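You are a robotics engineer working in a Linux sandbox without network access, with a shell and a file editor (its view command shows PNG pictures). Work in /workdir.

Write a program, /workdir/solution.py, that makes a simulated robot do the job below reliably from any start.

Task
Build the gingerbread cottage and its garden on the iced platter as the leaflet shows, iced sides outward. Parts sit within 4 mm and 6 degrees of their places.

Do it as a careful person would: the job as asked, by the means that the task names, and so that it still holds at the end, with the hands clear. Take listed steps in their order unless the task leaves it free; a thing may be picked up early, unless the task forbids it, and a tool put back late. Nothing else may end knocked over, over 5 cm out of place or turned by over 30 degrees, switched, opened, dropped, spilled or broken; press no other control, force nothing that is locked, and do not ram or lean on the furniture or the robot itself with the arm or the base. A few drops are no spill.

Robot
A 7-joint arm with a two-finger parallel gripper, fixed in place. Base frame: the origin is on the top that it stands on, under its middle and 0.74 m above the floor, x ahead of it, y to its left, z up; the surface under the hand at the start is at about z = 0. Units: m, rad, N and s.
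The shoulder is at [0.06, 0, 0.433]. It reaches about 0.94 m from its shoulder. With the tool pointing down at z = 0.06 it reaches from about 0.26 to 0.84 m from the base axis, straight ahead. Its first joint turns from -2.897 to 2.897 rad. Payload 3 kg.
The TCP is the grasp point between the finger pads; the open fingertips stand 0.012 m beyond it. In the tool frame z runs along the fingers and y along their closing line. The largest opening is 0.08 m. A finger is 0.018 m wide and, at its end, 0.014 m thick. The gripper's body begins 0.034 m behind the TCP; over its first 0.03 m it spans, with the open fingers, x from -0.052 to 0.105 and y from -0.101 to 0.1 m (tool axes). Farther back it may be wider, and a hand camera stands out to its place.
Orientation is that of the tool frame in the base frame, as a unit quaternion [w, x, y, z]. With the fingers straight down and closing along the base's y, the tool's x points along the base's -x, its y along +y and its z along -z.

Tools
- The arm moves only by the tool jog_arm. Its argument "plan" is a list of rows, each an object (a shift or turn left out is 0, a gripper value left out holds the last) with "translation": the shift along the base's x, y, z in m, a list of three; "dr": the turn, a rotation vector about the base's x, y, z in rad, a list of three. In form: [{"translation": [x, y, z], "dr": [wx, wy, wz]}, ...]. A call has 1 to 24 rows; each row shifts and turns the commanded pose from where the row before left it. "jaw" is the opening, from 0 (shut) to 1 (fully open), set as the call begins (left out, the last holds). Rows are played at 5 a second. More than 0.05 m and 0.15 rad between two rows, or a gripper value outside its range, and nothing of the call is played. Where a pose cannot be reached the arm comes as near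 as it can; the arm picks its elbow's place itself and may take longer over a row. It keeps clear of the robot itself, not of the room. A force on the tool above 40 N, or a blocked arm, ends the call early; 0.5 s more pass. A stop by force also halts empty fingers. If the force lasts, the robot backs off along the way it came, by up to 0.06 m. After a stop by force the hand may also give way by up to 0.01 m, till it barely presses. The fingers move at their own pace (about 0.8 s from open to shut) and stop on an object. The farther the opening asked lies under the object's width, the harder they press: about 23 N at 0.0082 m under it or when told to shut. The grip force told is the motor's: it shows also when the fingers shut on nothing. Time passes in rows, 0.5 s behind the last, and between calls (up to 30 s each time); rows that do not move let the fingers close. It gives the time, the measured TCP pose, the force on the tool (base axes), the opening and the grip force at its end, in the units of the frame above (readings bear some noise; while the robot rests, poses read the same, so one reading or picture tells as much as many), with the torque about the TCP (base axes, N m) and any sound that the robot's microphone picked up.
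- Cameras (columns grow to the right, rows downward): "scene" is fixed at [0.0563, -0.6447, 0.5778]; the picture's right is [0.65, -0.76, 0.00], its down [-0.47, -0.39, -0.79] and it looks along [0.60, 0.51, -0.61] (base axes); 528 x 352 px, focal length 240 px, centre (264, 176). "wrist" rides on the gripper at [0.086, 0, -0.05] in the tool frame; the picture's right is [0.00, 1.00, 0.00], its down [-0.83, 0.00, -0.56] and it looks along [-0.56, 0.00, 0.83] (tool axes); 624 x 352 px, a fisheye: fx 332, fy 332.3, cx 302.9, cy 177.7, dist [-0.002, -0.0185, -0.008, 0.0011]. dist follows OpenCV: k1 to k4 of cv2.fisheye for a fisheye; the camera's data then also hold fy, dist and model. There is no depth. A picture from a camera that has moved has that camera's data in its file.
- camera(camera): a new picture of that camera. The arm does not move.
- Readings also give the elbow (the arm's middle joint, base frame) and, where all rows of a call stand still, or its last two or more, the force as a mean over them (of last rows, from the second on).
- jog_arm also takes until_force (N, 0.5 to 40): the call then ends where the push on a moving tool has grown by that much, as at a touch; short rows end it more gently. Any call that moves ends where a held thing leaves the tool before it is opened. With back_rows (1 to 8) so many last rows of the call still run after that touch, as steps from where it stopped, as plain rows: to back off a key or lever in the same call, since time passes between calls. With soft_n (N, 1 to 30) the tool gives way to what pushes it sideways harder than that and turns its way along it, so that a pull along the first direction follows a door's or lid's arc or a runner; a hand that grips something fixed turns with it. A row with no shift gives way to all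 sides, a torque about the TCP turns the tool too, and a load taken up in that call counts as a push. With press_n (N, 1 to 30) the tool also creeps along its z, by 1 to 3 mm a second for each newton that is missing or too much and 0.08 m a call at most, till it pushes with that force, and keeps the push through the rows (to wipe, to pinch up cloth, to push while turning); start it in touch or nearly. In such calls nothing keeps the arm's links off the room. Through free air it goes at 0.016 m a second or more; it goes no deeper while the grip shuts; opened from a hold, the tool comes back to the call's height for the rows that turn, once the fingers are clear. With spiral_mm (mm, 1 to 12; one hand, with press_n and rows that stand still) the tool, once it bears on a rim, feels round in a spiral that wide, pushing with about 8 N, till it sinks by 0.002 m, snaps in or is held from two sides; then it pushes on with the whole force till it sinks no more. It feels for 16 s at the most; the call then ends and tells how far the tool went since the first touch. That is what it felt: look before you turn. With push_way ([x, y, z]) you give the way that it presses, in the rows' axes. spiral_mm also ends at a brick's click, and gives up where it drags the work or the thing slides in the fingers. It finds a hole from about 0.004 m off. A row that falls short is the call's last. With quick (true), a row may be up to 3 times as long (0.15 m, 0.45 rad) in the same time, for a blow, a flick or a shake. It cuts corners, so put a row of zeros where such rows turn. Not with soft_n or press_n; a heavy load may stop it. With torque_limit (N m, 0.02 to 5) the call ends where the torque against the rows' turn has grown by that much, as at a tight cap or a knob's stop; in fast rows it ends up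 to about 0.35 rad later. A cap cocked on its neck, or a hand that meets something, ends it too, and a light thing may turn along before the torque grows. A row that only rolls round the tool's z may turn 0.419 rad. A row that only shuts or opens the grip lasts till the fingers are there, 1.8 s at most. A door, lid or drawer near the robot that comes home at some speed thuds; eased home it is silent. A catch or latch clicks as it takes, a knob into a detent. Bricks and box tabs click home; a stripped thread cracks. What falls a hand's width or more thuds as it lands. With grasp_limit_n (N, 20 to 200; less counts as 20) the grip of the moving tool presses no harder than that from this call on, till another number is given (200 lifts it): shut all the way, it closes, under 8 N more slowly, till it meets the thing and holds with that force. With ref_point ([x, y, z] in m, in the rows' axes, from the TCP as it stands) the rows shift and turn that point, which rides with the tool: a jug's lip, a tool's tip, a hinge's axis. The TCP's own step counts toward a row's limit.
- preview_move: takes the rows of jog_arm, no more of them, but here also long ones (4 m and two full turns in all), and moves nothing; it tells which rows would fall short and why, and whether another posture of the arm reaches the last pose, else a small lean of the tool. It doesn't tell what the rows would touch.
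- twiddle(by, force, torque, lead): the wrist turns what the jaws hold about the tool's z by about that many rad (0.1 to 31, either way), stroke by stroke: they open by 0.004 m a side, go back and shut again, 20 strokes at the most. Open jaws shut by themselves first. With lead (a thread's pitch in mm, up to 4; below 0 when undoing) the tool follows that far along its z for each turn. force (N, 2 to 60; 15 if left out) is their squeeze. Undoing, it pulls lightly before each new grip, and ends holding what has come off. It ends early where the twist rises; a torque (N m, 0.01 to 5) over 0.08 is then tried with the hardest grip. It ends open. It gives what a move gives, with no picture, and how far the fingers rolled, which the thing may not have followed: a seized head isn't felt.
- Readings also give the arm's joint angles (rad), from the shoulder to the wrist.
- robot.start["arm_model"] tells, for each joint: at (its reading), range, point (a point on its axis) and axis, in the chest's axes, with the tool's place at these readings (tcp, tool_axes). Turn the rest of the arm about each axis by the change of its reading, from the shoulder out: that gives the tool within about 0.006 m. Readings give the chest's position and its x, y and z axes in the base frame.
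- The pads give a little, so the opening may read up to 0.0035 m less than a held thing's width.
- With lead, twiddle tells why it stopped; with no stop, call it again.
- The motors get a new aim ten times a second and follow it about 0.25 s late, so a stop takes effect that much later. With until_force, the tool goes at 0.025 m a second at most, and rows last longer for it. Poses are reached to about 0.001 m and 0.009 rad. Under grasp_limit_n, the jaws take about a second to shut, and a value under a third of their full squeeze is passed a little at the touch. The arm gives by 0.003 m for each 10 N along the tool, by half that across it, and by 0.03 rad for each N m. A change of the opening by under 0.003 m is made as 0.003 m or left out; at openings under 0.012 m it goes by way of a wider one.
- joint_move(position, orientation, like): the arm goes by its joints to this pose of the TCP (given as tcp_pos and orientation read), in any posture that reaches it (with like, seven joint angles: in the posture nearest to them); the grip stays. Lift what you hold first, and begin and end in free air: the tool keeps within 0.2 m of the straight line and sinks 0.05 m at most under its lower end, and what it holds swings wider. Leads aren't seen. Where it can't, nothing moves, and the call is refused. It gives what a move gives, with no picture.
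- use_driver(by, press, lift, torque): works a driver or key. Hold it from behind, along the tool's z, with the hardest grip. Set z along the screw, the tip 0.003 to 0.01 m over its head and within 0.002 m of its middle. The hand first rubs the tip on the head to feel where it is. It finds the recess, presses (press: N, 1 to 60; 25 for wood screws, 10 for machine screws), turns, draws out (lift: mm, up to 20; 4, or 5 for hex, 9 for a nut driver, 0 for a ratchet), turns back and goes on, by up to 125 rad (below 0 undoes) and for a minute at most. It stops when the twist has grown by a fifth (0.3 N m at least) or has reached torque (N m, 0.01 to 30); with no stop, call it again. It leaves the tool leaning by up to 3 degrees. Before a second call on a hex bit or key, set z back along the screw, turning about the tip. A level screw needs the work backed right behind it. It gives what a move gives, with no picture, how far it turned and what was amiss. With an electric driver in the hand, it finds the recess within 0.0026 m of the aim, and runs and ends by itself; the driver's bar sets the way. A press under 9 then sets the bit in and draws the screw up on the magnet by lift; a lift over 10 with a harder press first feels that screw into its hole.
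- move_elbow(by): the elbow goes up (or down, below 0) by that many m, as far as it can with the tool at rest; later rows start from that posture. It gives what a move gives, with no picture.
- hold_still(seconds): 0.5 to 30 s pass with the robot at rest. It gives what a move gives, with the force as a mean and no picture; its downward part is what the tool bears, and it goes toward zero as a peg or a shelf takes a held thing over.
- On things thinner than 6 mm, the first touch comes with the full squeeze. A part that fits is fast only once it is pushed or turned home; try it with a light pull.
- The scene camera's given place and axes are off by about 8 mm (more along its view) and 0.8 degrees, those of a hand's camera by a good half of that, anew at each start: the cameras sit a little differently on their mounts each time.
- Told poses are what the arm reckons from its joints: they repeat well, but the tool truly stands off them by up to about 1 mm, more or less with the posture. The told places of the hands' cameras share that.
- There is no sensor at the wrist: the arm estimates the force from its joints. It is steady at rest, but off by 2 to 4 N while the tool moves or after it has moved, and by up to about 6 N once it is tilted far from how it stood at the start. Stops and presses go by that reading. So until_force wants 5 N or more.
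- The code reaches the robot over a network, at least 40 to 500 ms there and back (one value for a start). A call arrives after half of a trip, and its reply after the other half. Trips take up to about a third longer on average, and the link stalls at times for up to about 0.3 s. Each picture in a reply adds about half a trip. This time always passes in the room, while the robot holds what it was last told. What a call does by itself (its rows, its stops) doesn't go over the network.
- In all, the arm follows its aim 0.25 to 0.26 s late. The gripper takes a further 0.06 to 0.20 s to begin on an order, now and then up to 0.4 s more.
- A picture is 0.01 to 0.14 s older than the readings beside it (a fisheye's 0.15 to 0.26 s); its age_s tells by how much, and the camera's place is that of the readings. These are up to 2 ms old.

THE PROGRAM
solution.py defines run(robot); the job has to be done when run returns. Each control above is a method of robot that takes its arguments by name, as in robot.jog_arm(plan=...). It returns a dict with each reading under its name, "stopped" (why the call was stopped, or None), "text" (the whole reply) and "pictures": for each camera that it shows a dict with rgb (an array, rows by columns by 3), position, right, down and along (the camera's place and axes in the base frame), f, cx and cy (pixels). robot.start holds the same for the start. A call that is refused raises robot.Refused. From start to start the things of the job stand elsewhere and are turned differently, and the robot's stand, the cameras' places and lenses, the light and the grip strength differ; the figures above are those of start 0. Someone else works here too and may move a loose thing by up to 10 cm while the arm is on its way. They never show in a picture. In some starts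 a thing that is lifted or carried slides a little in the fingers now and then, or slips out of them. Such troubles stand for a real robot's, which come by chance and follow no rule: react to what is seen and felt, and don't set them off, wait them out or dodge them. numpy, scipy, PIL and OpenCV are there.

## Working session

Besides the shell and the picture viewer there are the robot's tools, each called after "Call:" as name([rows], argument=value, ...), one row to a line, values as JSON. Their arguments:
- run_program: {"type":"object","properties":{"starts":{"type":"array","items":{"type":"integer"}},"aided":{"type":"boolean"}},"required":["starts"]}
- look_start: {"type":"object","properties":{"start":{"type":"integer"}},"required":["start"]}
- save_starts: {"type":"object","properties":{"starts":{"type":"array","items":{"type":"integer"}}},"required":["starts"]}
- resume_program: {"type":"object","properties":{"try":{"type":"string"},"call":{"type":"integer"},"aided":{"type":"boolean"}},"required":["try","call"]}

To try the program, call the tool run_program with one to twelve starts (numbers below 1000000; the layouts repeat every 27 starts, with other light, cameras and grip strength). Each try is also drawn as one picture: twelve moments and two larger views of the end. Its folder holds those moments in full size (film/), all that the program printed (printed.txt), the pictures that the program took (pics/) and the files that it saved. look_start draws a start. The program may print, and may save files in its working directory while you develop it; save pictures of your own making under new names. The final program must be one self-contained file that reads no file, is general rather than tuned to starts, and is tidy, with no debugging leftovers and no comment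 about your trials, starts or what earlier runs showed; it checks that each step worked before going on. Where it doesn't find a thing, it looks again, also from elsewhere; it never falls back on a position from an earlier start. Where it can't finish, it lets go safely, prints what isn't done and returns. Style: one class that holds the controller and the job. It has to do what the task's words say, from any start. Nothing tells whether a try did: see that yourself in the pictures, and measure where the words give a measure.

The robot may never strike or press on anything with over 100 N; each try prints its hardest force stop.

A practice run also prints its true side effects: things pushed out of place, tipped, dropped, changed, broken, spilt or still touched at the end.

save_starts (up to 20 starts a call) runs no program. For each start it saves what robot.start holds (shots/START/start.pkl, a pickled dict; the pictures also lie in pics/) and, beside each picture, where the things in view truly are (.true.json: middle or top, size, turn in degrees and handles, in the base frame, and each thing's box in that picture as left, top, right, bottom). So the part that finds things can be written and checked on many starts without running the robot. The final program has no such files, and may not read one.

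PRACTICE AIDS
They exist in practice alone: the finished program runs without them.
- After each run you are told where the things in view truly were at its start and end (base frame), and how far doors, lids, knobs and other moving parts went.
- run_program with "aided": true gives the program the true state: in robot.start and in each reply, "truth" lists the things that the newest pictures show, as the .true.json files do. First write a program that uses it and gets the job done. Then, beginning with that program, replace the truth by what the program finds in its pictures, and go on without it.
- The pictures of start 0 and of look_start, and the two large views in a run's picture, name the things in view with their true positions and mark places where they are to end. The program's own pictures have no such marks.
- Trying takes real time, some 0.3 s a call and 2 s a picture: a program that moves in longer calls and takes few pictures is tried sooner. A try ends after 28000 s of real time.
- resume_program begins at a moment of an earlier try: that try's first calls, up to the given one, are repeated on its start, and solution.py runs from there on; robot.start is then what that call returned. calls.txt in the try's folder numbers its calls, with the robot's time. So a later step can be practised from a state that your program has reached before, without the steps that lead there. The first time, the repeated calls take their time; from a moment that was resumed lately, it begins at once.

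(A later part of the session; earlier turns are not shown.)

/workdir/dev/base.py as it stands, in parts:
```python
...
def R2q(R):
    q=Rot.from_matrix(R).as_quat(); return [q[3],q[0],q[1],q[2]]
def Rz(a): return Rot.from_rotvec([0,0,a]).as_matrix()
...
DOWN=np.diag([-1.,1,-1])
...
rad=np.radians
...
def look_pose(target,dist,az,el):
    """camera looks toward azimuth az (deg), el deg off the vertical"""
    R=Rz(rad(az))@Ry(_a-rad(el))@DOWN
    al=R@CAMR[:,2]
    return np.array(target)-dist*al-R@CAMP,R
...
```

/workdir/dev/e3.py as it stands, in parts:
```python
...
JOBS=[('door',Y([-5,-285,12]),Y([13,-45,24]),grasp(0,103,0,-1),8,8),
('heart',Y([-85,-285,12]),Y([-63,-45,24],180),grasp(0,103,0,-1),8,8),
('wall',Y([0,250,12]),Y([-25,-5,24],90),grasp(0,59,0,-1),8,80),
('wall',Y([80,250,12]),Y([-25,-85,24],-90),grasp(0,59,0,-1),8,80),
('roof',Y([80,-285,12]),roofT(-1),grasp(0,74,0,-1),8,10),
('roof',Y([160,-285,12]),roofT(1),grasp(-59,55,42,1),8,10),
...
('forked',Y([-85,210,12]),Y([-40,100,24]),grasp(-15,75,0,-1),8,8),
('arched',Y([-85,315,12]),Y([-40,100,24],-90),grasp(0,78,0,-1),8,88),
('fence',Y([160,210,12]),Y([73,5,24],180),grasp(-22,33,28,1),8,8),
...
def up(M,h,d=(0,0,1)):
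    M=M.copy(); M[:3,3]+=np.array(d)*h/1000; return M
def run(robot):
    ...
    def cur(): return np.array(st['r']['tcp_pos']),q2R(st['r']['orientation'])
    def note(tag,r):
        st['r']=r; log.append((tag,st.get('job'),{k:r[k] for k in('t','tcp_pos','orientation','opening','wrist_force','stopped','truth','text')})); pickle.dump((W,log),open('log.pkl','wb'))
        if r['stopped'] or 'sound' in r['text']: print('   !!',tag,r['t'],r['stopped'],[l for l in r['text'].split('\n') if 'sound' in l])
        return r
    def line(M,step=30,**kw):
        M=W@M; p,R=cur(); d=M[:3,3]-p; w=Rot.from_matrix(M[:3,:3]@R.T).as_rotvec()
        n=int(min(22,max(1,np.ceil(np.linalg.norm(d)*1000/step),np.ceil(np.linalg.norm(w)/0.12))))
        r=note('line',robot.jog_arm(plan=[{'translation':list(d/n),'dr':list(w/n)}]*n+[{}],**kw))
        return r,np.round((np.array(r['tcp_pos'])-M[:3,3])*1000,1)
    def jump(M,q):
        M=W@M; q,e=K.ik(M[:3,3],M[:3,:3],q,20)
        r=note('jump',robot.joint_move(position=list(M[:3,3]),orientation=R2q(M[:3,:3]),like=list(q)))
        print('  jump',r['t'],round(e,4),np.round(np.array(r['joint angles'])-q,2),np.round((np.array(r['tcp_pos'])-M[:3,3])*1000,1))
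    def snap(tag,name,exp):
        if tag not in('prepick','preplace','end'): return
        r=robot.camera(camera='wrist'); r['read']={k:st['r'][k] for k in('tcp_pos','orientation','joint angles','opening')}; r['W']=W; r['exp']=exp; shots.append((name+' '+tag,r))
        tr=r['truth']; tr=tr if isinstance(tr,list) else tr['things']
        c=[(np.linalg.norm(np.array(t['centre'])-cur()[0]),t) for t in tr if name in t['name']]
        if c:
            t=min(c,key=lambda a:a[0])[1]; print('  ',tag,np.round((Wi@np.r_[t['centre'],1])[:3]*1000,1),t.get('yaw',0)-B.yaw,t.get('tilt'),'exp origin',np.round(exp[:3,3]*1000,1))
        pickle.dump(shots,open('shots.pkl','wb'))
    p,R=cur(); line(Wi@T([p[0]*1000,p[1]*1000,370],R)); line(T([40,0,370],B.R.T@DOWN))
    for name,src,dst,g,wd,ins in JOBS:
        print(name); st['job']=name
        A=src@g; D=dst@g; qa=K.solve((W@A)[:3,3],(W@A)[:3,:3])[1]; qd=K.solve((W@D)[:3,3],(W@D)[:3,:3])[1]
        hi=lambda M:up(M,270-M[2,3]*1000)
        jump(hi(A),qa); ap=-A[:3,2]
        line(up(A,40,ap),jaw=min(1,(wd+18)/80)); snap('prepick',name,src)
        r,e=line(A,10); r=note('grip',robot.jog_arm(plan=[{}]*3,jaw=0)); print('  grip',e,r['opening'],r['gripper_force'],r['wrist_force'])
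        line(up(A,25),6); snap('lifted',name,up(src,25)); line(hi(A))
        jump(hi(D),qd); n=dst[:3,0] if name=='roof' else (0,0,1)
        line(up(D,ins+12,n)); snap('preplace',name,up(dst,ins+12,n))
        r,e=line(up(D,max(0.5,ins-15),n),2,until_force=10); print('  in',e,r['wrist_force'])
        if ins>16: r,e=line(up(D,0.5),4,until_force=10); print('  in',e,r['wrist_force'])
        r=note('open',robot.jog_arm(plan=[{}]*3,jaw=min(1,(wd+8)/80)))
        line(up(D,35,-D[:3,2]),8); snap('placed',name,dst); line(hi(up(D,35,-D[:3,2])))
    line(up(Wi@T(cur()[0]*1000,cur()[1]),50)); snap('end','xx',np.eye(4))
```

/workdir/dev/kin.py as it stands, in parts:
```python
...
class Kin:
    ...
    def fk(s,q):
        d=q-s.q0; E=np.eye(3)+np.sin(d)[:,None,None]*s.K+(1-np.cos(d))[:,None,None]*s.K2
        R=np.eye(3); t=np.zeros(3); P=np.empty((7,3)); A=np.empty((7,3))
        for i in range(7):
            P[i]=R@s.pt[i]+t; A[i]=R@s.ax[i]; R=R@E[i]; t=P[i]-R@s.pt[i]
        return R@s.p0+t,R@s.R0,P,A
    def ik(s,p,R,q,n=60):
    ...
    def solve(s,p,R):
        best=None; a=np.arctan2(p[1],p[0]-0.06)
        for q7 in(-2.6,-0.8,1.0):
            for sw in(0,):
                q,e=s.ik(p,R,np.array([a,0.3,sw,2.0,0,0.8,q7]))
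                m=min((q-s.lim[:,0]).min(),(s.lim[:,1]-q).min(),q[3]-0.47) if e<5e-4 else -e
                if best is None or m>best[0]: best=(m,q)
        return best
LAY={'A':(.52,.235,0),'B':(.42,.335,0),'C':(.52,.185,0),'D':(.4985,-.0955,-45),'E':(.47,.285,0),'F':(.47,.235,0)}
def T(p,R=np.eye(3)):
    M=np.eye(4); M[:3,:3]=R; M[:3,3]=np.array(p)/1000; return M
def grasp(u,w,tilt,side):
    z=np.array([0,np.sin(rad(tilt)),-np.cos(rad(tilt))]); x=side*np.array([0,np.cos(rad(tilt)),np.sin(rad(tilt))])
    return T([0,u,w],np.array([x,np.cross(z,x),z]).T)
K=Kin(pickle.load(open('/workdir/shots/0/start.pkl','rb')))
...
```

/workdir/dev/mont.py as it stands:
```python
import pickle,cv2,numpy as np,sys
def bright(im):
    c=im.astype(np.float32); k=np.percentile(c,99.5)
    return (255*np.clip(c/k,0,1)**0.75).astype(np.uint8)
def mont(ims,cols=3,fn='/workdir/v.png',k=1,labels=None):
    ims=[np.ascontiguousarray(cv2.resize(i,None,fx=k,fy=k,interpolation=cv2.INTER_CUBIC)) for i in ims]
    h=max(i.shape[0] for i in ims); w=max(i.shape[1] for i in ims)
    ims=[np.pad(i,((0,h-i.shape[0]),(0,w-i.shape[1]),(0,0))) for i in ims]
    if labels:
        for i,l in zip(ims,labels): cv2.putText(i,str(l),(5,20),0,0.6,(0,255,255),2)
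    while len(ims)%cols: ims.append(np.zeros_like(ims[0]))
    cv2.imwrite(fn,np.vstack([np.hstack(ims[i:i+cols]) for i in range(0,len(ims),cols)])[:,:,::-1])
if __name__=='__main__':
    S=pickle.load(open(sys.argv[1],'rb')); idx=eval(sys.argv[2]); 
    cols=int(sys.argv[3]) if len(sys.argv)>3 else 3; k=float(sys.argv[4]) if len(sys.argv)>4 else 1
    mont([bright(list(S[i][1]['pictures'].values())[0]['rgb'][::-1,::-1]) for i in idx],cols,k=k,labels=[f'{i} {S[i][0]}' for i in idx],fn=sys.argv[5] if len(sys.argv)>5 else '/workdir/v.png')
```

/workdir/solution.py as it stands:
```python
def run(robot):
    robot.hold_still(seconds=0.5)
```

Call:
resume_program(try="runs/007_start2", call=168, aided=true)

```text
start 2: the program ran to its end; ended at 335 s after 1 calls; force stops 0; side effects: gc flower0 is still touched; picture: runs/008_start2/film.png
truly, at the start (base frame, m): gingerbread door gable middle [0.515, -0.1, 0.071], turned 90.0 degrees; gingerbread heart gable middle [0.435, -0.1, 0.071], turned 90.0 degrees; gingerbread wall middle [0.52, 0.435, 0.045], turned 90.0 degrees; gingerbread wall middle [0.6, 0.435, 0.045], turned 90.0 degrees; gingerbread roof middle [0.6, -0.1, 0.053], turned 90.0 degrees; gingerbread roof middle [0.68, -0.1, 0.053], turned 90.0 degrees; striped candy stick middle [0.685, 0.185, 0.027], turned 179.0 degrees; forked gingerbread tree middle [0.435, 0.395, 0.056], turned 90.0 degrees; arched gingerbread tree middle [0.435, 0.5, 0.056], turned 90.0 degrees; gingerbread fence middle [0.68, 0.395, 0.031], turned 90.0 degrees; gingerbread fence middle [0.68, 0.5, 0.031], turned 90.0 degrees; yellow flower lollipop middle [0.52, 0.545, 0.046], turned 90.0 degrees; pink flower lollipop middle [0.6, 0.545, 0.046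], turned 90.0 degrees; iced platter middle [0.52, 0.185, 0.025], turned 90.0 degrees; gingerbread cottage leaflet middle [0.252, 0.15, 0.133], turned 93.0 degrees; green pastry board middle [0.56, 0.185, 0.014], turned 90.0 degrees
truly, at the end (base frame, m): gingerbread door gable middle [0.533, 0.141, 0.083], turned 90.0 degrees; gingerbread heart gable middle [0.456, 0.141, 0.083], turned -90.0 degrees; gingerbread wall middle [0.494, 0.18, 0.057], turned -180.0 degrees; gingerbread wall middle [0.495, 0.099, 0.057], turned 0.0 degrees; gingerbread roof middle [0.495, 0.049, 0.045], turned 0.0 degrees; gingerbread roof middle [0.494, 0.173, 0.115], turned -180.0 degrees; striped candy stick middle [0.502, -0.037, 0.018], turned -88.0 degrees; forked gingerbread tree middle [0.48, 0.285, 0.068], turned 90.0 degrees; arched gingerbread tree middle [0.48, 0.284, 0.068], turned 0.0 degrees; gingerbread fence middle [0.593, 0.189, 0.043], turned -90.0 degrees; gingerbread fence middle [0.593, 0.09, 0.043], turned 90.0 degrees; yellow flower lollipop middle [0.58, 0.258, 0.084], turned -90.0 degrees; green pastry board middle [0.56, 0.185, 0.014], turned 90.0 degrees; iced platter middle [0.52, 0.185, 0.025], turned 90.0 degrees; gingerbread cottage leaflet middle [0.252, 0.15, 0.133], turned 93.0 degrees
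```

```bash
cd /workdir; cat > dev/t1.py <<'E'
def run(robot):
    def show(tag,r):
        tr=r['truth']; tr=tr if isinstance(tr,list) else tr['things']
        print(tag,r['tcp_pos'],r['wrist_force'],r['opening'],r['gripper_force'],[(t['centre'],t['tilt']) for t in tr if 'yellow fl' in t['name']],[l for l in r['text'].split('\n')[11:] if not l.startswith('chest')])
    robot.camera(camera='wrist')
    show('lim',robot.jog_arm(plan=[{}]*3,jaw=0,grasp_limit_n=20))
    show('in',robot.jog_arm(plan=[{'translation':[0,0,-0.0255/13]}]*13+[{}],until_force=10))
    show('open',robot.jog_arm(plan=[{}]*3,jaw=0.2))
    show('up',robot.jog_arm(plan=[{'translation':[0,0.002,0.008]}]*5))
E
cp dev/t1.py solution.py
```

```text
(no output)
```

Call:
resume_program(try="runs/007_start2", call=168, aided=true)

```text
start 2: the program ran to its end; ended at 343 s after 5 calls; force stops 0; side effects: none; picture: runs/009_start2/film.png
truly, at the start (base frame, m): gingerbread door gable middle [0.515, -0.1, 0.071], turned 90.0 degrees; gingerbread heart gable middle [0.435, -0.1, 0.071], turned 90.0 degrees; gingerbread wall middle [0.52, 0.435, 0.045], turned 90.0 degrees; gingerbread wall middle [0.6, 0.435, 0.045], turned 90.0 degrees; gingerbread roof middle [0.6, -0.1, 0.053], turned 90.0 degrees; gingerbread roof middle [0.68, -0.1, 0.053], turned 90.0 degrees; striped candy stick middle [0.685, 0.185, 0.027], turned 179.0 degrees; forked gingerbread tree middle [0.435, 0.395, 0.056], turned 90.0 degrees; arched gingerbread tree middle [0.435, 0.5, 0.056], turned 90.0 degrees; gingerbread fence middle [0.68, 0.395, 0.031], turned 90.0 degrees; gingerbread fence middle [0.68, 0.5, 0.031], turned 90.0 degrees; yellow flower lollipop middle [0.52, 0.545, 0.046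], turned 90.0 degrees; pink flower lollipop middle [0.6, 0.545, 0.046], turned 90.0 degrees; iced platter middle [0.52, 0.185, 0.025], turned 90.0 degrees; gingerbread cottage leaflet middle [0.252, 0.15, 0.133], turned 93.0 degrees; green pastry board middle [0.56, 0.185, 0.014], turned 90.0 degrees
truly, at the end (base frame, m): gingerbread door gable middle [0.533, 0.141, 0.083], turned 90.0 degrees; gingerbread heart gable middle [0.456, 0.141, 0.083], turned -90.0 degrees; gingerbread wall middle [0.494, 0.18, 0.057], turned -180.0 degrees; gingerbread wall middle [0.495, 0.099, 0.057], turned 0.0 degrees; gingerbread roof middle [0.495, 0.049, 0.045], turned 0.0 degrees; gingerbread roof middle [0.494, 0.173, 0.115], turned -180.0 degrees; striped candy stick middle [0.502, -0.037, 0.018], turned -88.0 degrees; forked gingerbread tree middle [0.48, 0.285, 0.068], turned 90.0 degrees; arched gingerbread tree middle [0.48, 0.284, 0.068], turned 0.0 degrees; gingerbread fence middle [0.593, 0.189, 0.043], turned -90.0 degrees; gingerbread fence middle [0.593, 0.09, 0.043], turned 90.0 degrees; yellow flower lollipop middle [0.578, 0.264, 0.058], turned -87.0 degrees; green pastry board middle [0.56, 0.185, 0.014], turned 90.0 degrees; iced platter middle [0.52, 0.185, 0.025], turned 90.0 degrees; gingerbread cottage leaflet middle [0.252, 0.15, 0.133], turned 93.0 degrees
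lim [0.5805, 0.2602, 0.1077] [-1.6, 0.1, 0.0] 0.005 18.7 [([0.58, 0.258, 0.084], 1)] []
in [0.5808, 0.2607, 0.0821] [0.0, 1.2, 0.9] 0.005 19.0 [([0.581, 0.259, 0.058], 1)] []
open [0.5805, 0.2603, 0.0819] [1.1, 1.6, -0.7] 0.0162 0.1 [([0.577, 0.264, 0.058], 10)] []
up [0.5805, 0.2696, 0.1217] [-2.1, -1.5, -0.7] 0.0162 0.0 [([0.578, 0.264, 0.058], 10)] []
```

```bash
cd /workdir
cd dev; cat > jm.py <<'E'
from kin import *
import re
exec(open('e3.py').read().split('def run')[0])
np.set_printoptions(precision=2,suppress=True,linewidth=200)
for s,lay in((1,'B'),(4,'D'),(9,'E'),(2,'C')):
    x,y,a=LAY[lay]; W=T([x*1000,y*1000,0],Rz(rad(a))); Q=[]
    for name,src,dst,g,wd,ins in JOBS[:2]:
        for M in(src@g,dst@g):
            q=K.solve((W@M)[:3,3],(W@M)[:3,:3])[1]; H=W@up(M,270-M[2,3]*1000); Q.append(K.ik(H[:3,3],H[:3,:3],q,20)[0])
    for i in (1,2):
        P=np.array([K.fk(Q[i]+(Q[i+1]-Q[i])*t)[0] for t in np.linspace(0,1,20)])
        print(s,Q[i],Q[i+1],'minz',P[:,2].min().round(3),'dev',np.linalg.norm(P-np.linspace(P[0],P[-1],20),axis=1).max().round(3))
E
python3 jm.py; python3 - <<'E'
import sys; sys.path.insert(0,'/workdir/dev')
from mont import *
S=pickle.load(open('/workdir/runs/006_start0/shots.pkl','rb'))
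def cr(i,x,y,w=110,h=150): return bright(S[i][1]['pictures']['wrist']['rgb'][::-1,::-1])[y:y+h,x:x+w]
mont([cr(46,280,100),cr(47,280,70),cr(49,280,70)],3,k=5)
E
```

```text
1 [ 0.53  0.05  0.13  2.49 -0.01  0.61 -0.9 ] [ 0.05 -0.56  0.19  3.04  0.17  0.62 -1.5 ] minz 0.27 dev 0.023
1 [ 0.05 -0.56  0.19  3.04  0.17  0.62 -1.5 ] [-0.94  0.92  1.65  2.57 -1.13  1.07 -3.16] minz 0.156 dev 0.158
4 [-0.5  -0.04  0.18  2.6   0.01  0.58 -1.11] [-1.24 -0.51  0.41  3.03  0.35  0.62 -1.95] minz 0.27 dev 0.022
4 [-1.24 -0.51  0.41  3.03  0.35  0.62 -1.95] [-2.04  1.17  1.71  2.69 -1.27  1.27 -3.29] minz 0.152 dev 0.18
9 [ 0.39  0.08  0.13  2.44 -0.02  0.62 -1.04] [-0.45 -0.42  0.54  2.94  0.38  0.6  -1.83] minz 0.27 dev 0.021
9 [-0.45 -0.42  0.54  2.94  0.38  0.6  -1.83] [ 2.31  0.8  -1.64  2.56  1.04  0.98  1.45] minz 0.139 dev 0.156
2 [ 0.15  0.1   0.14  2.42 -0.02  0.63 -1.27] [-0.67 -0.19  0.44  2.75  0.15  0.57 -1.94] minz 0.27 dev 0.021
2 [-0.67 -0.19  0.44  2.75  0.15  0.57 -1.94] [ 0.7  -0.09 -0.37  2.65 -0.06  0.57  1.95] minz 0.27 dev 0.02
```

View /workdir/v.png

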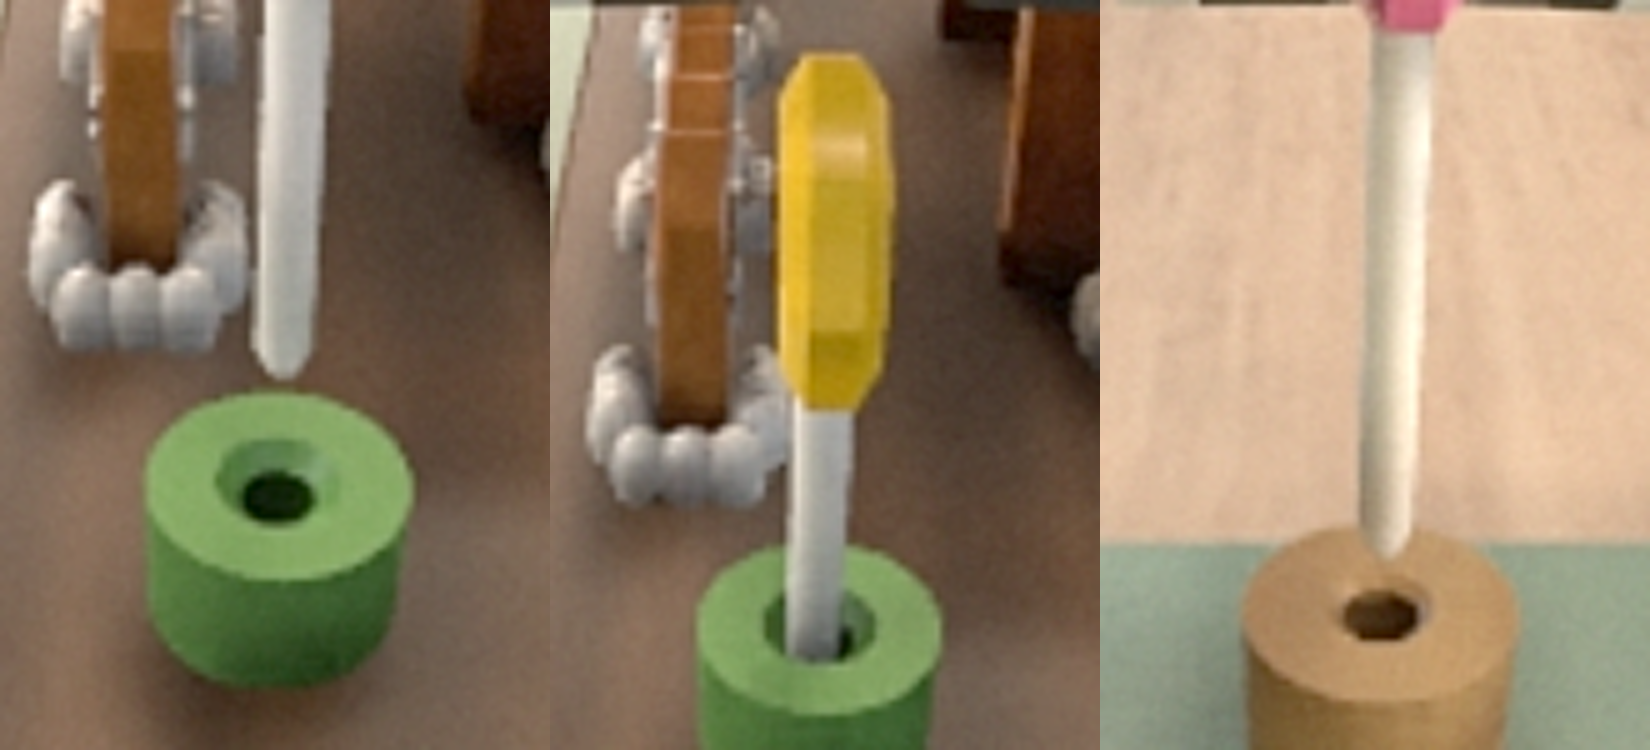

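```bash
cd /workdir
python3 - <<'E'
s=open('dev/e3.py').read()
s=s.replace("180),grasp(0,103,0,-1)","180),grasp(0,103,0,1)").replace("grasp(0,78,0,-1),8,88","grasp(-16,72,0,-1),8,88")
s=s.replace("        if tag not in('prepick','preplace','end'): return\n","")
a=s.index("    def jump"); b=s.index("    def snap")
s=s[:a]+'''    def jump(M,q):
        M=W@M; p=M[:3,3].copy(); r=np.hypot(p[0]-0.06,p[1])
        if r<0.33: p[:2]=[0.06,0]+(p[:2]-[0.06,0])*0.33/r
        q,e=K.ik(p,M[:3,:3],q,20); q0=np.array(st['r']['joint angles']); p0=cur()[0]
        P=np.array([K.fk(q0+(q-q0)*t)[0] for t in np.linspace(0,1,12)])
        n=1 if P[:,2].min()>min(p[2],p0[2])-0.02 else 3
        for k in range(1,n+1):
            qk=q0+(q-q0)*k/n; pk=p0+(p-p0)*k/n; R=K.fk(qk)[1] if k<n else M[:3,:3]
            note('jump',robot.joint_move(position=list(pk),orientation=R2q(R),like=list(K.ik(pk,R,qk,8)[0])))
'''+s[b:]
s=s.replace("        if c:\n","        if 0:\n").replace("        print(name); st","        st")
s=s.replace("; print('  grip',e,r['opening'],r['gripper_force'],r['wrist_force'])","").replace("; print('  in',e,r['wrist_force'])","").replace("plan=[{}]*3,jaw=0)","plan=[{}]*3,jaw=0,grasp_limit_n=20)")
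s=s.replace("print('   !!',tag,r['t'],r['stopped'],","print('!',st.get('job'),r['t'],(r['stopped'] or '')[:50],")
s=s.replace("    for name,src,dst,g,wd,ins in JOBS:\n","""    for az,el,d in((0,15,0.27),(90,40,0.2),(180,15,0.2),(180,45,0.22)):
        p,R=look_pose([0.01,0,0.024],d,az,el); M=T(p*1000,R); jump(M,K.solve((W@M)[:3,3],(W@M)[:3,:3])[1]); line(M); snap('view','cal',np.eye(4))
    line(up(M,130))
    for name,src,dst,g,wd,ins in JOBS:
        if name=='roof': dst=up(dst,2.5,dst[:3,2])
""")
s=s.replace("line(T([40,0,370],B.R.T@DOWN))","line(T([40,0,330],B.R.T@DOWN))")
s=s.replace("line(up(A,25),6); snap('lifted',name,up(src,25)); line(hi(A))","line(up(A,25),6); snap('lifted',name,up(src,25)); line(up(hi(A),35*(name=='heart'),(1,0,0)))")
s=s.replace("        r=note('open'","        if name=='roof': line(up(up(D,0.5,n),-2,dst[:3,2]),1)\n        r=note('open'")
s=s.replace("r['read']={k","r['job']=st.get('job'); r['read']={k")
open('dev/e4.py','w').write(s)
E
(cat dev/base.py; sed -n '3,/^K=Kin/p' dev/kin.py | sed '$d'; cat dev/e4.py) > solution.py
```

```text
(no output)
```

Call:
run_program(starts=[1,3,5,9,10,22], aided=true)

```text
start 1: the program ran to its end; ended at 373 s after 242 calls; force stops 1, the hardest at 64 N; side effects: none; picture: runs/010_start1/film.png
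truly, at the start (base frame, m): gingerbread door gable middle [0.415, 0.05, 0.071], turned 90.0 degrees; gingerbread heart gable middle [0.335, 0.05, 0.071], turned 90.0 degrees; gingerbread wall middle [0.42, 0.585, 0.045], turned 90.0 degrees; gingerbread wall middle [0.5, 0.585, 0.045], turned 90.0 degrees; gingerbread roof middle [0.5, 0.05, 0.053], turned 90.0 degrees; gingerbread roof middle [0.58, 0.05, 0.053], turned 90.0 degrees; striped candy stick middle [0.585, 0.335, 0.027], turned 179.0 degrees; forked gingerbread tree middle [0.335, 0.545, 0.056], turned 90.0 degrees; arched gingerbread tree middle [0.335, 0.65, 0.056], turned 90.0 degrees; gingerbread fence middle [0.58, 0.545, 0.031], turned 90.0 degrees; gingerbread fence middle [0.58, 0.65, 0.031], turned 90.0 degrees; yellow flower lollipop middle [0.42, 0.695, 0.046], turned 90.0 degrees; pink flower lollipop middle [0.5, 0.695, 0.046], turned 90.0 degrees; iced platter middle [0.42, 0.335, 0.025], turned 90.0 degrees; green pastry board middle [0.46, 0.335, 0.014], turned 90.0 degrees; gingerbread cottage leaflet middle [0.156, 0.447, 0.133], turned 89.0 degrees
truly, at the end (base frame, m): gingerbread door gable middle [0.426, 0.05, 0.071], turned 90.0 degrees; gingerbread heart gable middle [0.335, 0.05, 0.071], turned 90.0 degrees; gingerbread wall middle [0.395, 0.287, 0.028], turned 0.0 degrees; gingerbread roof middle [0.396, 0.274, 0.036], turned 0.0 degrees; gingerbread roof middle [0.395, 0.315, 0.052], turned 178.0 degrees; striped candy stick middle [0.395, 0.289, 0.062], turned -90.0 degrees; forked gingerbread tree middle [0.38, 0.435, 0.068], turned 90.0 degrees; arched gingerbread tree middle [0.381, 0.435, 0.068], turned 0.0 degrees; gingerbread fence middle [0.493, 0.34,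 0.043], turned -90.0 degrees; gingerbread fence middle [0.493, 0.24, 0.043], turned 90.0 degrees; yellow flower lollipop middle [0.474, 0.413, 0.057], turned -91.0 degrees; pink flower lollipop middle [0.46, 0.452, 0.058], turned -90.0 degrees; iced platter middle [0.42, 0.335, 0.025], turned 90.0 degrees; green pastry board middle [0.46, 0.335, 0.014], turned 90.0 degrees; gingerbread cottage leaflet middle [0.156, 0.447, 0.133], turned 89.0 degrees
! door 30.1 stopped in row 6: the held thing left the tool; th []
! roof 132.1 stopped in row 6: the force on the tool passed its []

start 3: the program ran to its end; ended at 442 s after 242 calls; force stops 0; side effects: none; picture: runs/010_start3/film.png
truly, at the start (base frame, m): gingerbread door gable middle [0.515, -0.1, 0.071], turned 90.0 degrees; gingerbread heart gable middle [0.435, -0.1, 0.071], turned 90.0 degrees; gingerbread wall middle [0.52, 0.435, 0.045], turned 90.0 degrees; gingerbread wall middle [0.6, 0.435, 0.045], turned 90.0 degrees; gingerbread roof middle [0.6, -0.1, 0.053], turned 90.0 degrees; gingerbread roof middle [0.68, -0.1, 0.053], turned 90.0 degrees; striped candy stick middle [0.685, 0.185, 0.027], turned 179.0 degrees; forked gingerbread tree middle [0.435, 0.395, 0.056], turned 90.0 degrees; arched gingerbread tree middle [0.435, 0.5, 0.056], turned 90.0 degrees; gingerbread fence middle [0.68, 0.395, 0.031], turned 90.0 degrees; gingerbread fence middle [0.68, 0.5, 0.031], turned 90.0 degrees; yellow flower lollipop middle [0.52, 0.545, 0.046], turned 90.0 degrees; pink flower lollipop middle [0.6, 0.545, 0.046], turned 90.0 degrees; iced platter middle [0.52, 0.185, 0.025], turned 90.0 degrees; green pastry board middle [0.56, 0.185, 0.014], turned 90.0 degrees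; gingerbread cottage leaflet middle [0.277, 0.251, 0.133], turned 90.0 degrees
truly, at the end (base frame, m): gingerbread door gable middle [0.533, 0.14, 0.083], turned 90.0 degrees; gingerbread heart gable middle [0.457, 0.14, 0.083], turned -90.0 degrees; gingerbread wall middle [0.495, 0.179, 0.057], turned -180.0 degrees; gingerbread wall middle [0.495, 0.1, 0.057], turned 0.0 degrees; gingerbread roof middle [0.494, 0.108, 0.115], turned 0.0 degrees; gingerbread roof middle [0.495, 0.172, 0.115], turned 180.0 degrees; striped candy stick middle [0.495, 0.14, 0.149], turned 90.0 degrees; forked gingerbread tree middle [0.481, 0.285, 0.068], turned 90.0 degrees; arched gingerbread tree middle [0.481, 0.285, 0.068], turned 0.0 degrees; gingerbread fence middle [0.593, 0.191, 0.043], turned -90.0 degrees; gingerbread fence middle [0.593, 0.091, 0.043], turned 90.0 degrees; yellow flower lollipop middle [0.578, 0.264, 0.058], turned -89.0 degrees; pink flower lollipop middle [0.559, 0.307, 0.058], turned -90.0 degrees; iced platter middle [0.52, 0.185, 0.025], turned 90.0 degrees; green pastry board middle [0.56, 0.185, 0.014], turned 90.0 degrees; gingerbread cottage leaflet middle [0.277, 0.251, 0.133], turned 90.0 degrees

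start 5: the program ran to its end; ended at 380 s after 240 calls; force stops 0; side effects: none; picture: runs/010_start5/film.png
truly, at the start (base frame, m): gingerbread door gable middle [0.293, -0.294, 0.071], turned 45.0 degrees; gingerbread heart gable middle [0.237, -0.237, 0.071], turned 45.0 degrees; gingerbread wall middle [0.675, 0.081, 0.045], turned 45.0 degrees; gingerbread wall middle [0.732, 0.025, 0.045], turned 45.0 degrees; gingerbread roof middle [0.353, -0.354, 0.053], turned 45.0 degrees; gingerbread roof middle [0.41, -0.41, 0.053], turned 45.0 degrees; striped candy stick middle [0.615, -0.212, 0.027], turned 134.0 degrees; forked gingerbread tree middle [0.587, 0.113, 0.056], turned 45.0 degrees; arched gingerbread tree middle [0.661, 0.187, 0.056], turned 45.0 degrees; gingerbread fence middle [0.76, -0.06, 0.031], turned 45.0 degrees; gingerbread fence middle [0.834, 0.014, 0.031], turned 45.0 degrees; yellow flower lollipop middle [0.753, 0.159, 0.046], turned 45.0 degrees; pink flower lollipop middle [0.81, 0.102, 0.046], turned 45.0 degrees; iced platter middle [0.498, -0.096, 0.025], turned 45.0 degrees; green pastry board middle [0.527, -0.124, 0.014], turned 45.0 degrees; gingerbread cottage leaflet middle [0.349, 0.106, 0.133], turned 47.0 degrees
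truly, at the end (base frame, m): gingerbread door gable middle [0.476, -0.136, 0.083], turned 45.0 degrees; gingerbread heart gable middle [0.422, -0.082, 0.083], turned -135.0 degrees; gingerbread wall middle [0.477, -0.081, 0.057], turned 135.0 degrees; gingerbread wall middle [0.421, -0.138, 0.057], turned -45.0 degrees; gingerbread roof middle [0.426, -0.132, 0.115], turned -45.0 degrees; gingerbread roof middle [0.473, -0.088, 0.115], turned 135.0 degrees; striped candy stick middle [0.45, -0.11, 0.149], turned -135.0 degrees; forked gingerbread tree middle [0.541, 0.004, 0.068], turned 45.0 degrees; arched gingerbread tree middle [0.541, 0.004, 0.068], turned -45.0 degrees; gingerbread fence middle [0.554, -0.144, 0.043], turned -135.0 degrees; gingerbread fence middle [0.483, -0.214, 0.043], turned 45.0 degrees; yellow flower lollipop middle [0.598, -0.083, 0.058], turned -136.0 degrees; pink flower lollipop middle [0.614, -0.038, 0.058], turned -134.0 degrees; iced platter middle [0.499, -0.096, 0.025], turned 45.0 degrees; green pastry board middle [0.527, -0.124, 0.014], turned 45.0 degrees; gingerbread cottage leaflet middle [0.349, 0.106, 0.133], turned 47.0 degrees
! fence 313.3 stopped in row 11: the force on the tool changed b []

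start 9: the program ran to its end; ended at 382 s after 244 calls; force stops 0; side effects: none; picture: runs/010_start9/film.png
truly, at the start (base frame, m): gingerbread door gable middle [0.465, 0.0, 0.071], turned 90.0 degrees; gingerbread heart gable middle [0.385, 0.0, 0.071], turned 90.0 degrees; gingerbread wall middle [0.47, 0.535, 0.045], turned 90.0 degrees; gingerbread wall middle [0.55, 0.535, 0.045], turned 90.0 degrees; gingerbread roof middle [0.55, 0.0, 0.053], turned 90.0 degrees; gingerbread roof middle [0.63, 0.0, 0.053], turned 90.0 degrees; striped candy stick middle [0.635, 0.285, 0.027], turned 179.0 degrees; forked gingerbread tree middle [0.385, 0.495, 0.056], turned 90.0 degrees; arched gingerbread tree middle [0.385, 0.6, 0.056], turned 90.0 degrees; gingerbread fence middle [0.63, 0.495, 0.031], turned 90.0 degrees; gingerbread fence middle [0.63, 0.6, 0.031], turned 90.0 degrees; iced platter middle [0.47, 0.285, 0.025], turned 90.0 degrees; green pastry board middle [0.51, 0.285, 0.014], turned 90.0 degrees
truly, at the end (base frame, m): gingerbread door gable middle [0.483, 0.24, 0.083], turned 90.0 degrees; gingerbread heart gable middle [0.407, 0.24, 0.083], turned -90.0 degrees; gingerbread wall middle [0.444, 0.28, 0.057], turned -180.0 degrees; gingerbread wall middle [0.445, 0.2, 0.057], turned 0.0 degrees; gingerbread roof middle [0.445, 0.208, 0.115], turned 0.0 degrees; gingerbread roof middle [0.445, 0.272, 0.115], turned 180.0 degrees; striped candy stick middle [0.445, 0.24, 0.149], turned -90.0 degrees; forked gingerbread tree middle [0.43, 0.385, 0.068], turned 90.0 degrees; arched gingerbread tree middle [0.43, 0.384, 0.068], turned 0.0 degrees; gingerbread fence middle [0.543, 0.29, 0.043], turned -90.0 degrees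; gingerbread fence middle [0.543, 0.191, 0.043], turned 90.0 degrees; yellow flower lollipop middle [0.532, 0.364, 0.058], turned -90.0 degrees; pink flower lollipop middle [0.511, 0.408, 0.058], turned -90.0 degrees; iced platter middle [0.47, 0.285, 0.025], turned 90.0 degrees; green pastry board middle [0.51, 0.285, 0.014], turned 90.0 degrees; gingerbread cottage leaflet middle [0.225, 0.223, 0.133], turned 91.0 degrees

start 10: the program ran to its end; ended at 375 s after 244 calls; force stops 0; side effects: none; picture: runs/010_start10/film.png
truly, at the start (base frame, m): gingerbread door gable middle [0.515, -0.05, 0.071], turned 90.0 degrees; gingerbread heart gable middle [0.435, -0.05, 0.071], turned 90.0 degrees; gingerbread wall middle [0.52, 0.485, 0.045], turned 90.0 degrees; gingerbread wall middle [0.6, 0.485, 0.045], turned 90.0 degrees; gingerbread roof middle [0.6, -0.05, 0.053], turned 90.0 degrees; gingerbread roof middle [0.68, -0.05, 0.053], turned 90.0 degrees; striped candy stick middle [0.685, 0.235, 0.027], turned 179.0 degrees; forked gingerbread tree middle [0.435, 0.445, 0.056], turned 90.0 degrees; arched gingerbread tree middle [0.435, 0.55, 0.056], turned 90.0 degrees; gingerbread fence middle [0.68, 0.445, 0.031], turned 90.0 degrees; gingerbread fence middle [0.68, 0.55, 0.031], turned 90.0 degrees; yellow flower lollipop middle [0.52, 0.595, 0.046], turned 90.0 degrees; pink flower lollipop middle [0.6, 0.595, 0.046], turned 90.0 degrees; yellow t-shirt middle [0.042, 0.395, 0.032], its own corners (two of the hem, then the upper outer ends) [[0.103, 0.398, 0.002], [0.049, 0.392, 0.001], [0.008, 0.496, 0.001], [0.092, 0.317, 0.001]], the middle of its top edge [-0.041, 0.404, 0.003], 19% lying open; gingerbread cottage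 leaflet middle [0.261, 0.221, 0.133], turned 89.0 degrees; folded green t-shirt middle [0.055, 0.72, 0.031], turned -89.0 degrees
truly, at the end (base frame, m): gingerbread door gable middle [0.533, 0.19, 0.083], turned 90.0 degrees; gingerbread heart gable middle [0.464, -0.018, 0.027], turned 165.0 degrees; gingerbread wall middle [0.495, 0.23, 0.057], turned -179.0 degrees; gingerbread wall middle [0.494, 0.151, 0.057], turned -3.0 degrees; gingerbread roof middle [0.447, 0.103, 0.055], turned 74.0 degrees; gingerbread roof middle [0.463, 0.261, 0.072], turned 129.0 degrees; striped candy stick middle [0.489, 0.19, 0.063], turned 12.0 degrees; forked gingerbread tree middle [0.48, 0.335, 0.068], turned 90.0 degrees; arched gingerbread tree middle [0.479, 0.335, 0.068], turned 0.0 degrees; gingerbread fence middle [0.593, 0.24, 0.043], turned -90.0 degrees; gingerbread fence middle [0.592, 0.14, 0.043], turned 90.0 degrees; yellow flower lollipop middle [0.582, 0.306, 0.058], turned -89.0 degrees; pink flower lollipop middle [0.568, 0.353, 0.057], turned -91.0 degrees; iced platter middle [0.52, 0.235, 0.025], turned 90.0 degrees; green pastry board middle [0.56, 0.235, 0.014], turned 90.0 degrees; gingerbread cottage leaflet middle [0.261, 0.221, 0.133], turned 89.0 degrees
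! heart 58.5 the held thing left the tool; the commanded pose i []

start 22: the program ran to its end; ended at 453 s after 242 calls; force stops 0; side effects: none; picture: runs/010_start22/film.png
truly, at the start (base frame, m): gingerbread door gable middle [0.465, -0.05, 0.071], turned 90.0 degrees; gingerbread heart gable middle [0.385, -0.05, 0.071], turned 90.0 degrees; gingerbread wall middle [0.47, 0.485, 0.045], turned 90.0 degrees; gingerbread wall middle [0.55, 0.485, 0.045], turned 90.0 degrees; gingerbread roof middle [0.55, -0.05, 0.053], turned 90.0 degrees; gingerbread roof middle [0.63, -0.05, 0.053], turned 90.0 degrees; striped candy stick middle [0.635, 0.235, 0.027], turned 179.0 degrees; forked gingerbread tree middle [0.385, 0.445, 0.056], turned 90.0 degrees; arched gingerbread tree middle [0.385, 0.55, 0.056], turned 90.0 degrees; gingerbread fence middle [0.63, 0.445, 0.031], turned 90.0 degrees; gingerbread fence middle [0.63, 0.55, 0.031], turned 90.0 degrees; yellow flower lollipop middle [0.47, 0.595, 0.046], turned 90.0 degrees; pink flower lollipop middle [0.55, 0.595, 0.046], turned 90.0 degrees; gingerbread cottage leaflet middle [0.222, 0.249, 0.133], turned 92.0 degrees; iced platter middle [0.47, 0.235, 0.025], turned 90.0 degrees; green pastry board middle [0.51, 0.235, 0.014], turned 90.0 degrees
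truly, at the end (base frame, m): gingerbread door gable middle [0.483, 0.191, 0.083], turned 90.0 degrees; gingerbread heart gable middle [0.407, 0.191, 0.083], turned -90.0 degrees; gingerbread wall middle [0.446, 0.232, 0.057], turned -180.0 degrees; gingerbread wall middle [0.444, 0.151, 0.057], turned 0.0 degrees; gingerbread roof middle [0.444, 0.159, 0.116], turned 0.0 degrees; gingerbread roof middle [0.446, 0.223, 0.116], turned -180.0 degrees; striped candy stick middle [0.447, 0.191, 0.149], turned 90.0 degrees; forked gingerbread tree middle [0.429, 0.336, 0.068], turned 90.0 degrees; arched gingerbread tree middle [0.429, 0.336, 0.068], turned 0.0 degrees; gingerbread fence middle [0.542, 0.24, 0.046], turned -89.0 degrees; gingerbread fence middle [0.543, 0.141, 0.043], turned 90.0 degrees; yellow flower lollipop middle [0.529, 0.311, 0.058], turned -90.0 degrees; pink flower lollipop middle [0.509, 0.358, 0.058], turned -90.0 degrees; iced platter middle [0.47, 0.235, 0.025], turned 90.0 degrees; green pastry board middle [0.51, 0.235, 0.014], turned 90.0 degrees; gingerbread cottage leaflet middle [0.222, 0.249, 0.133], turned 92.0 degrees
! door 46.1 stopped in row 11: the force on the tool changed b []
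! fence 337.6 stopped in row 10: the force on the tool changed b []
```

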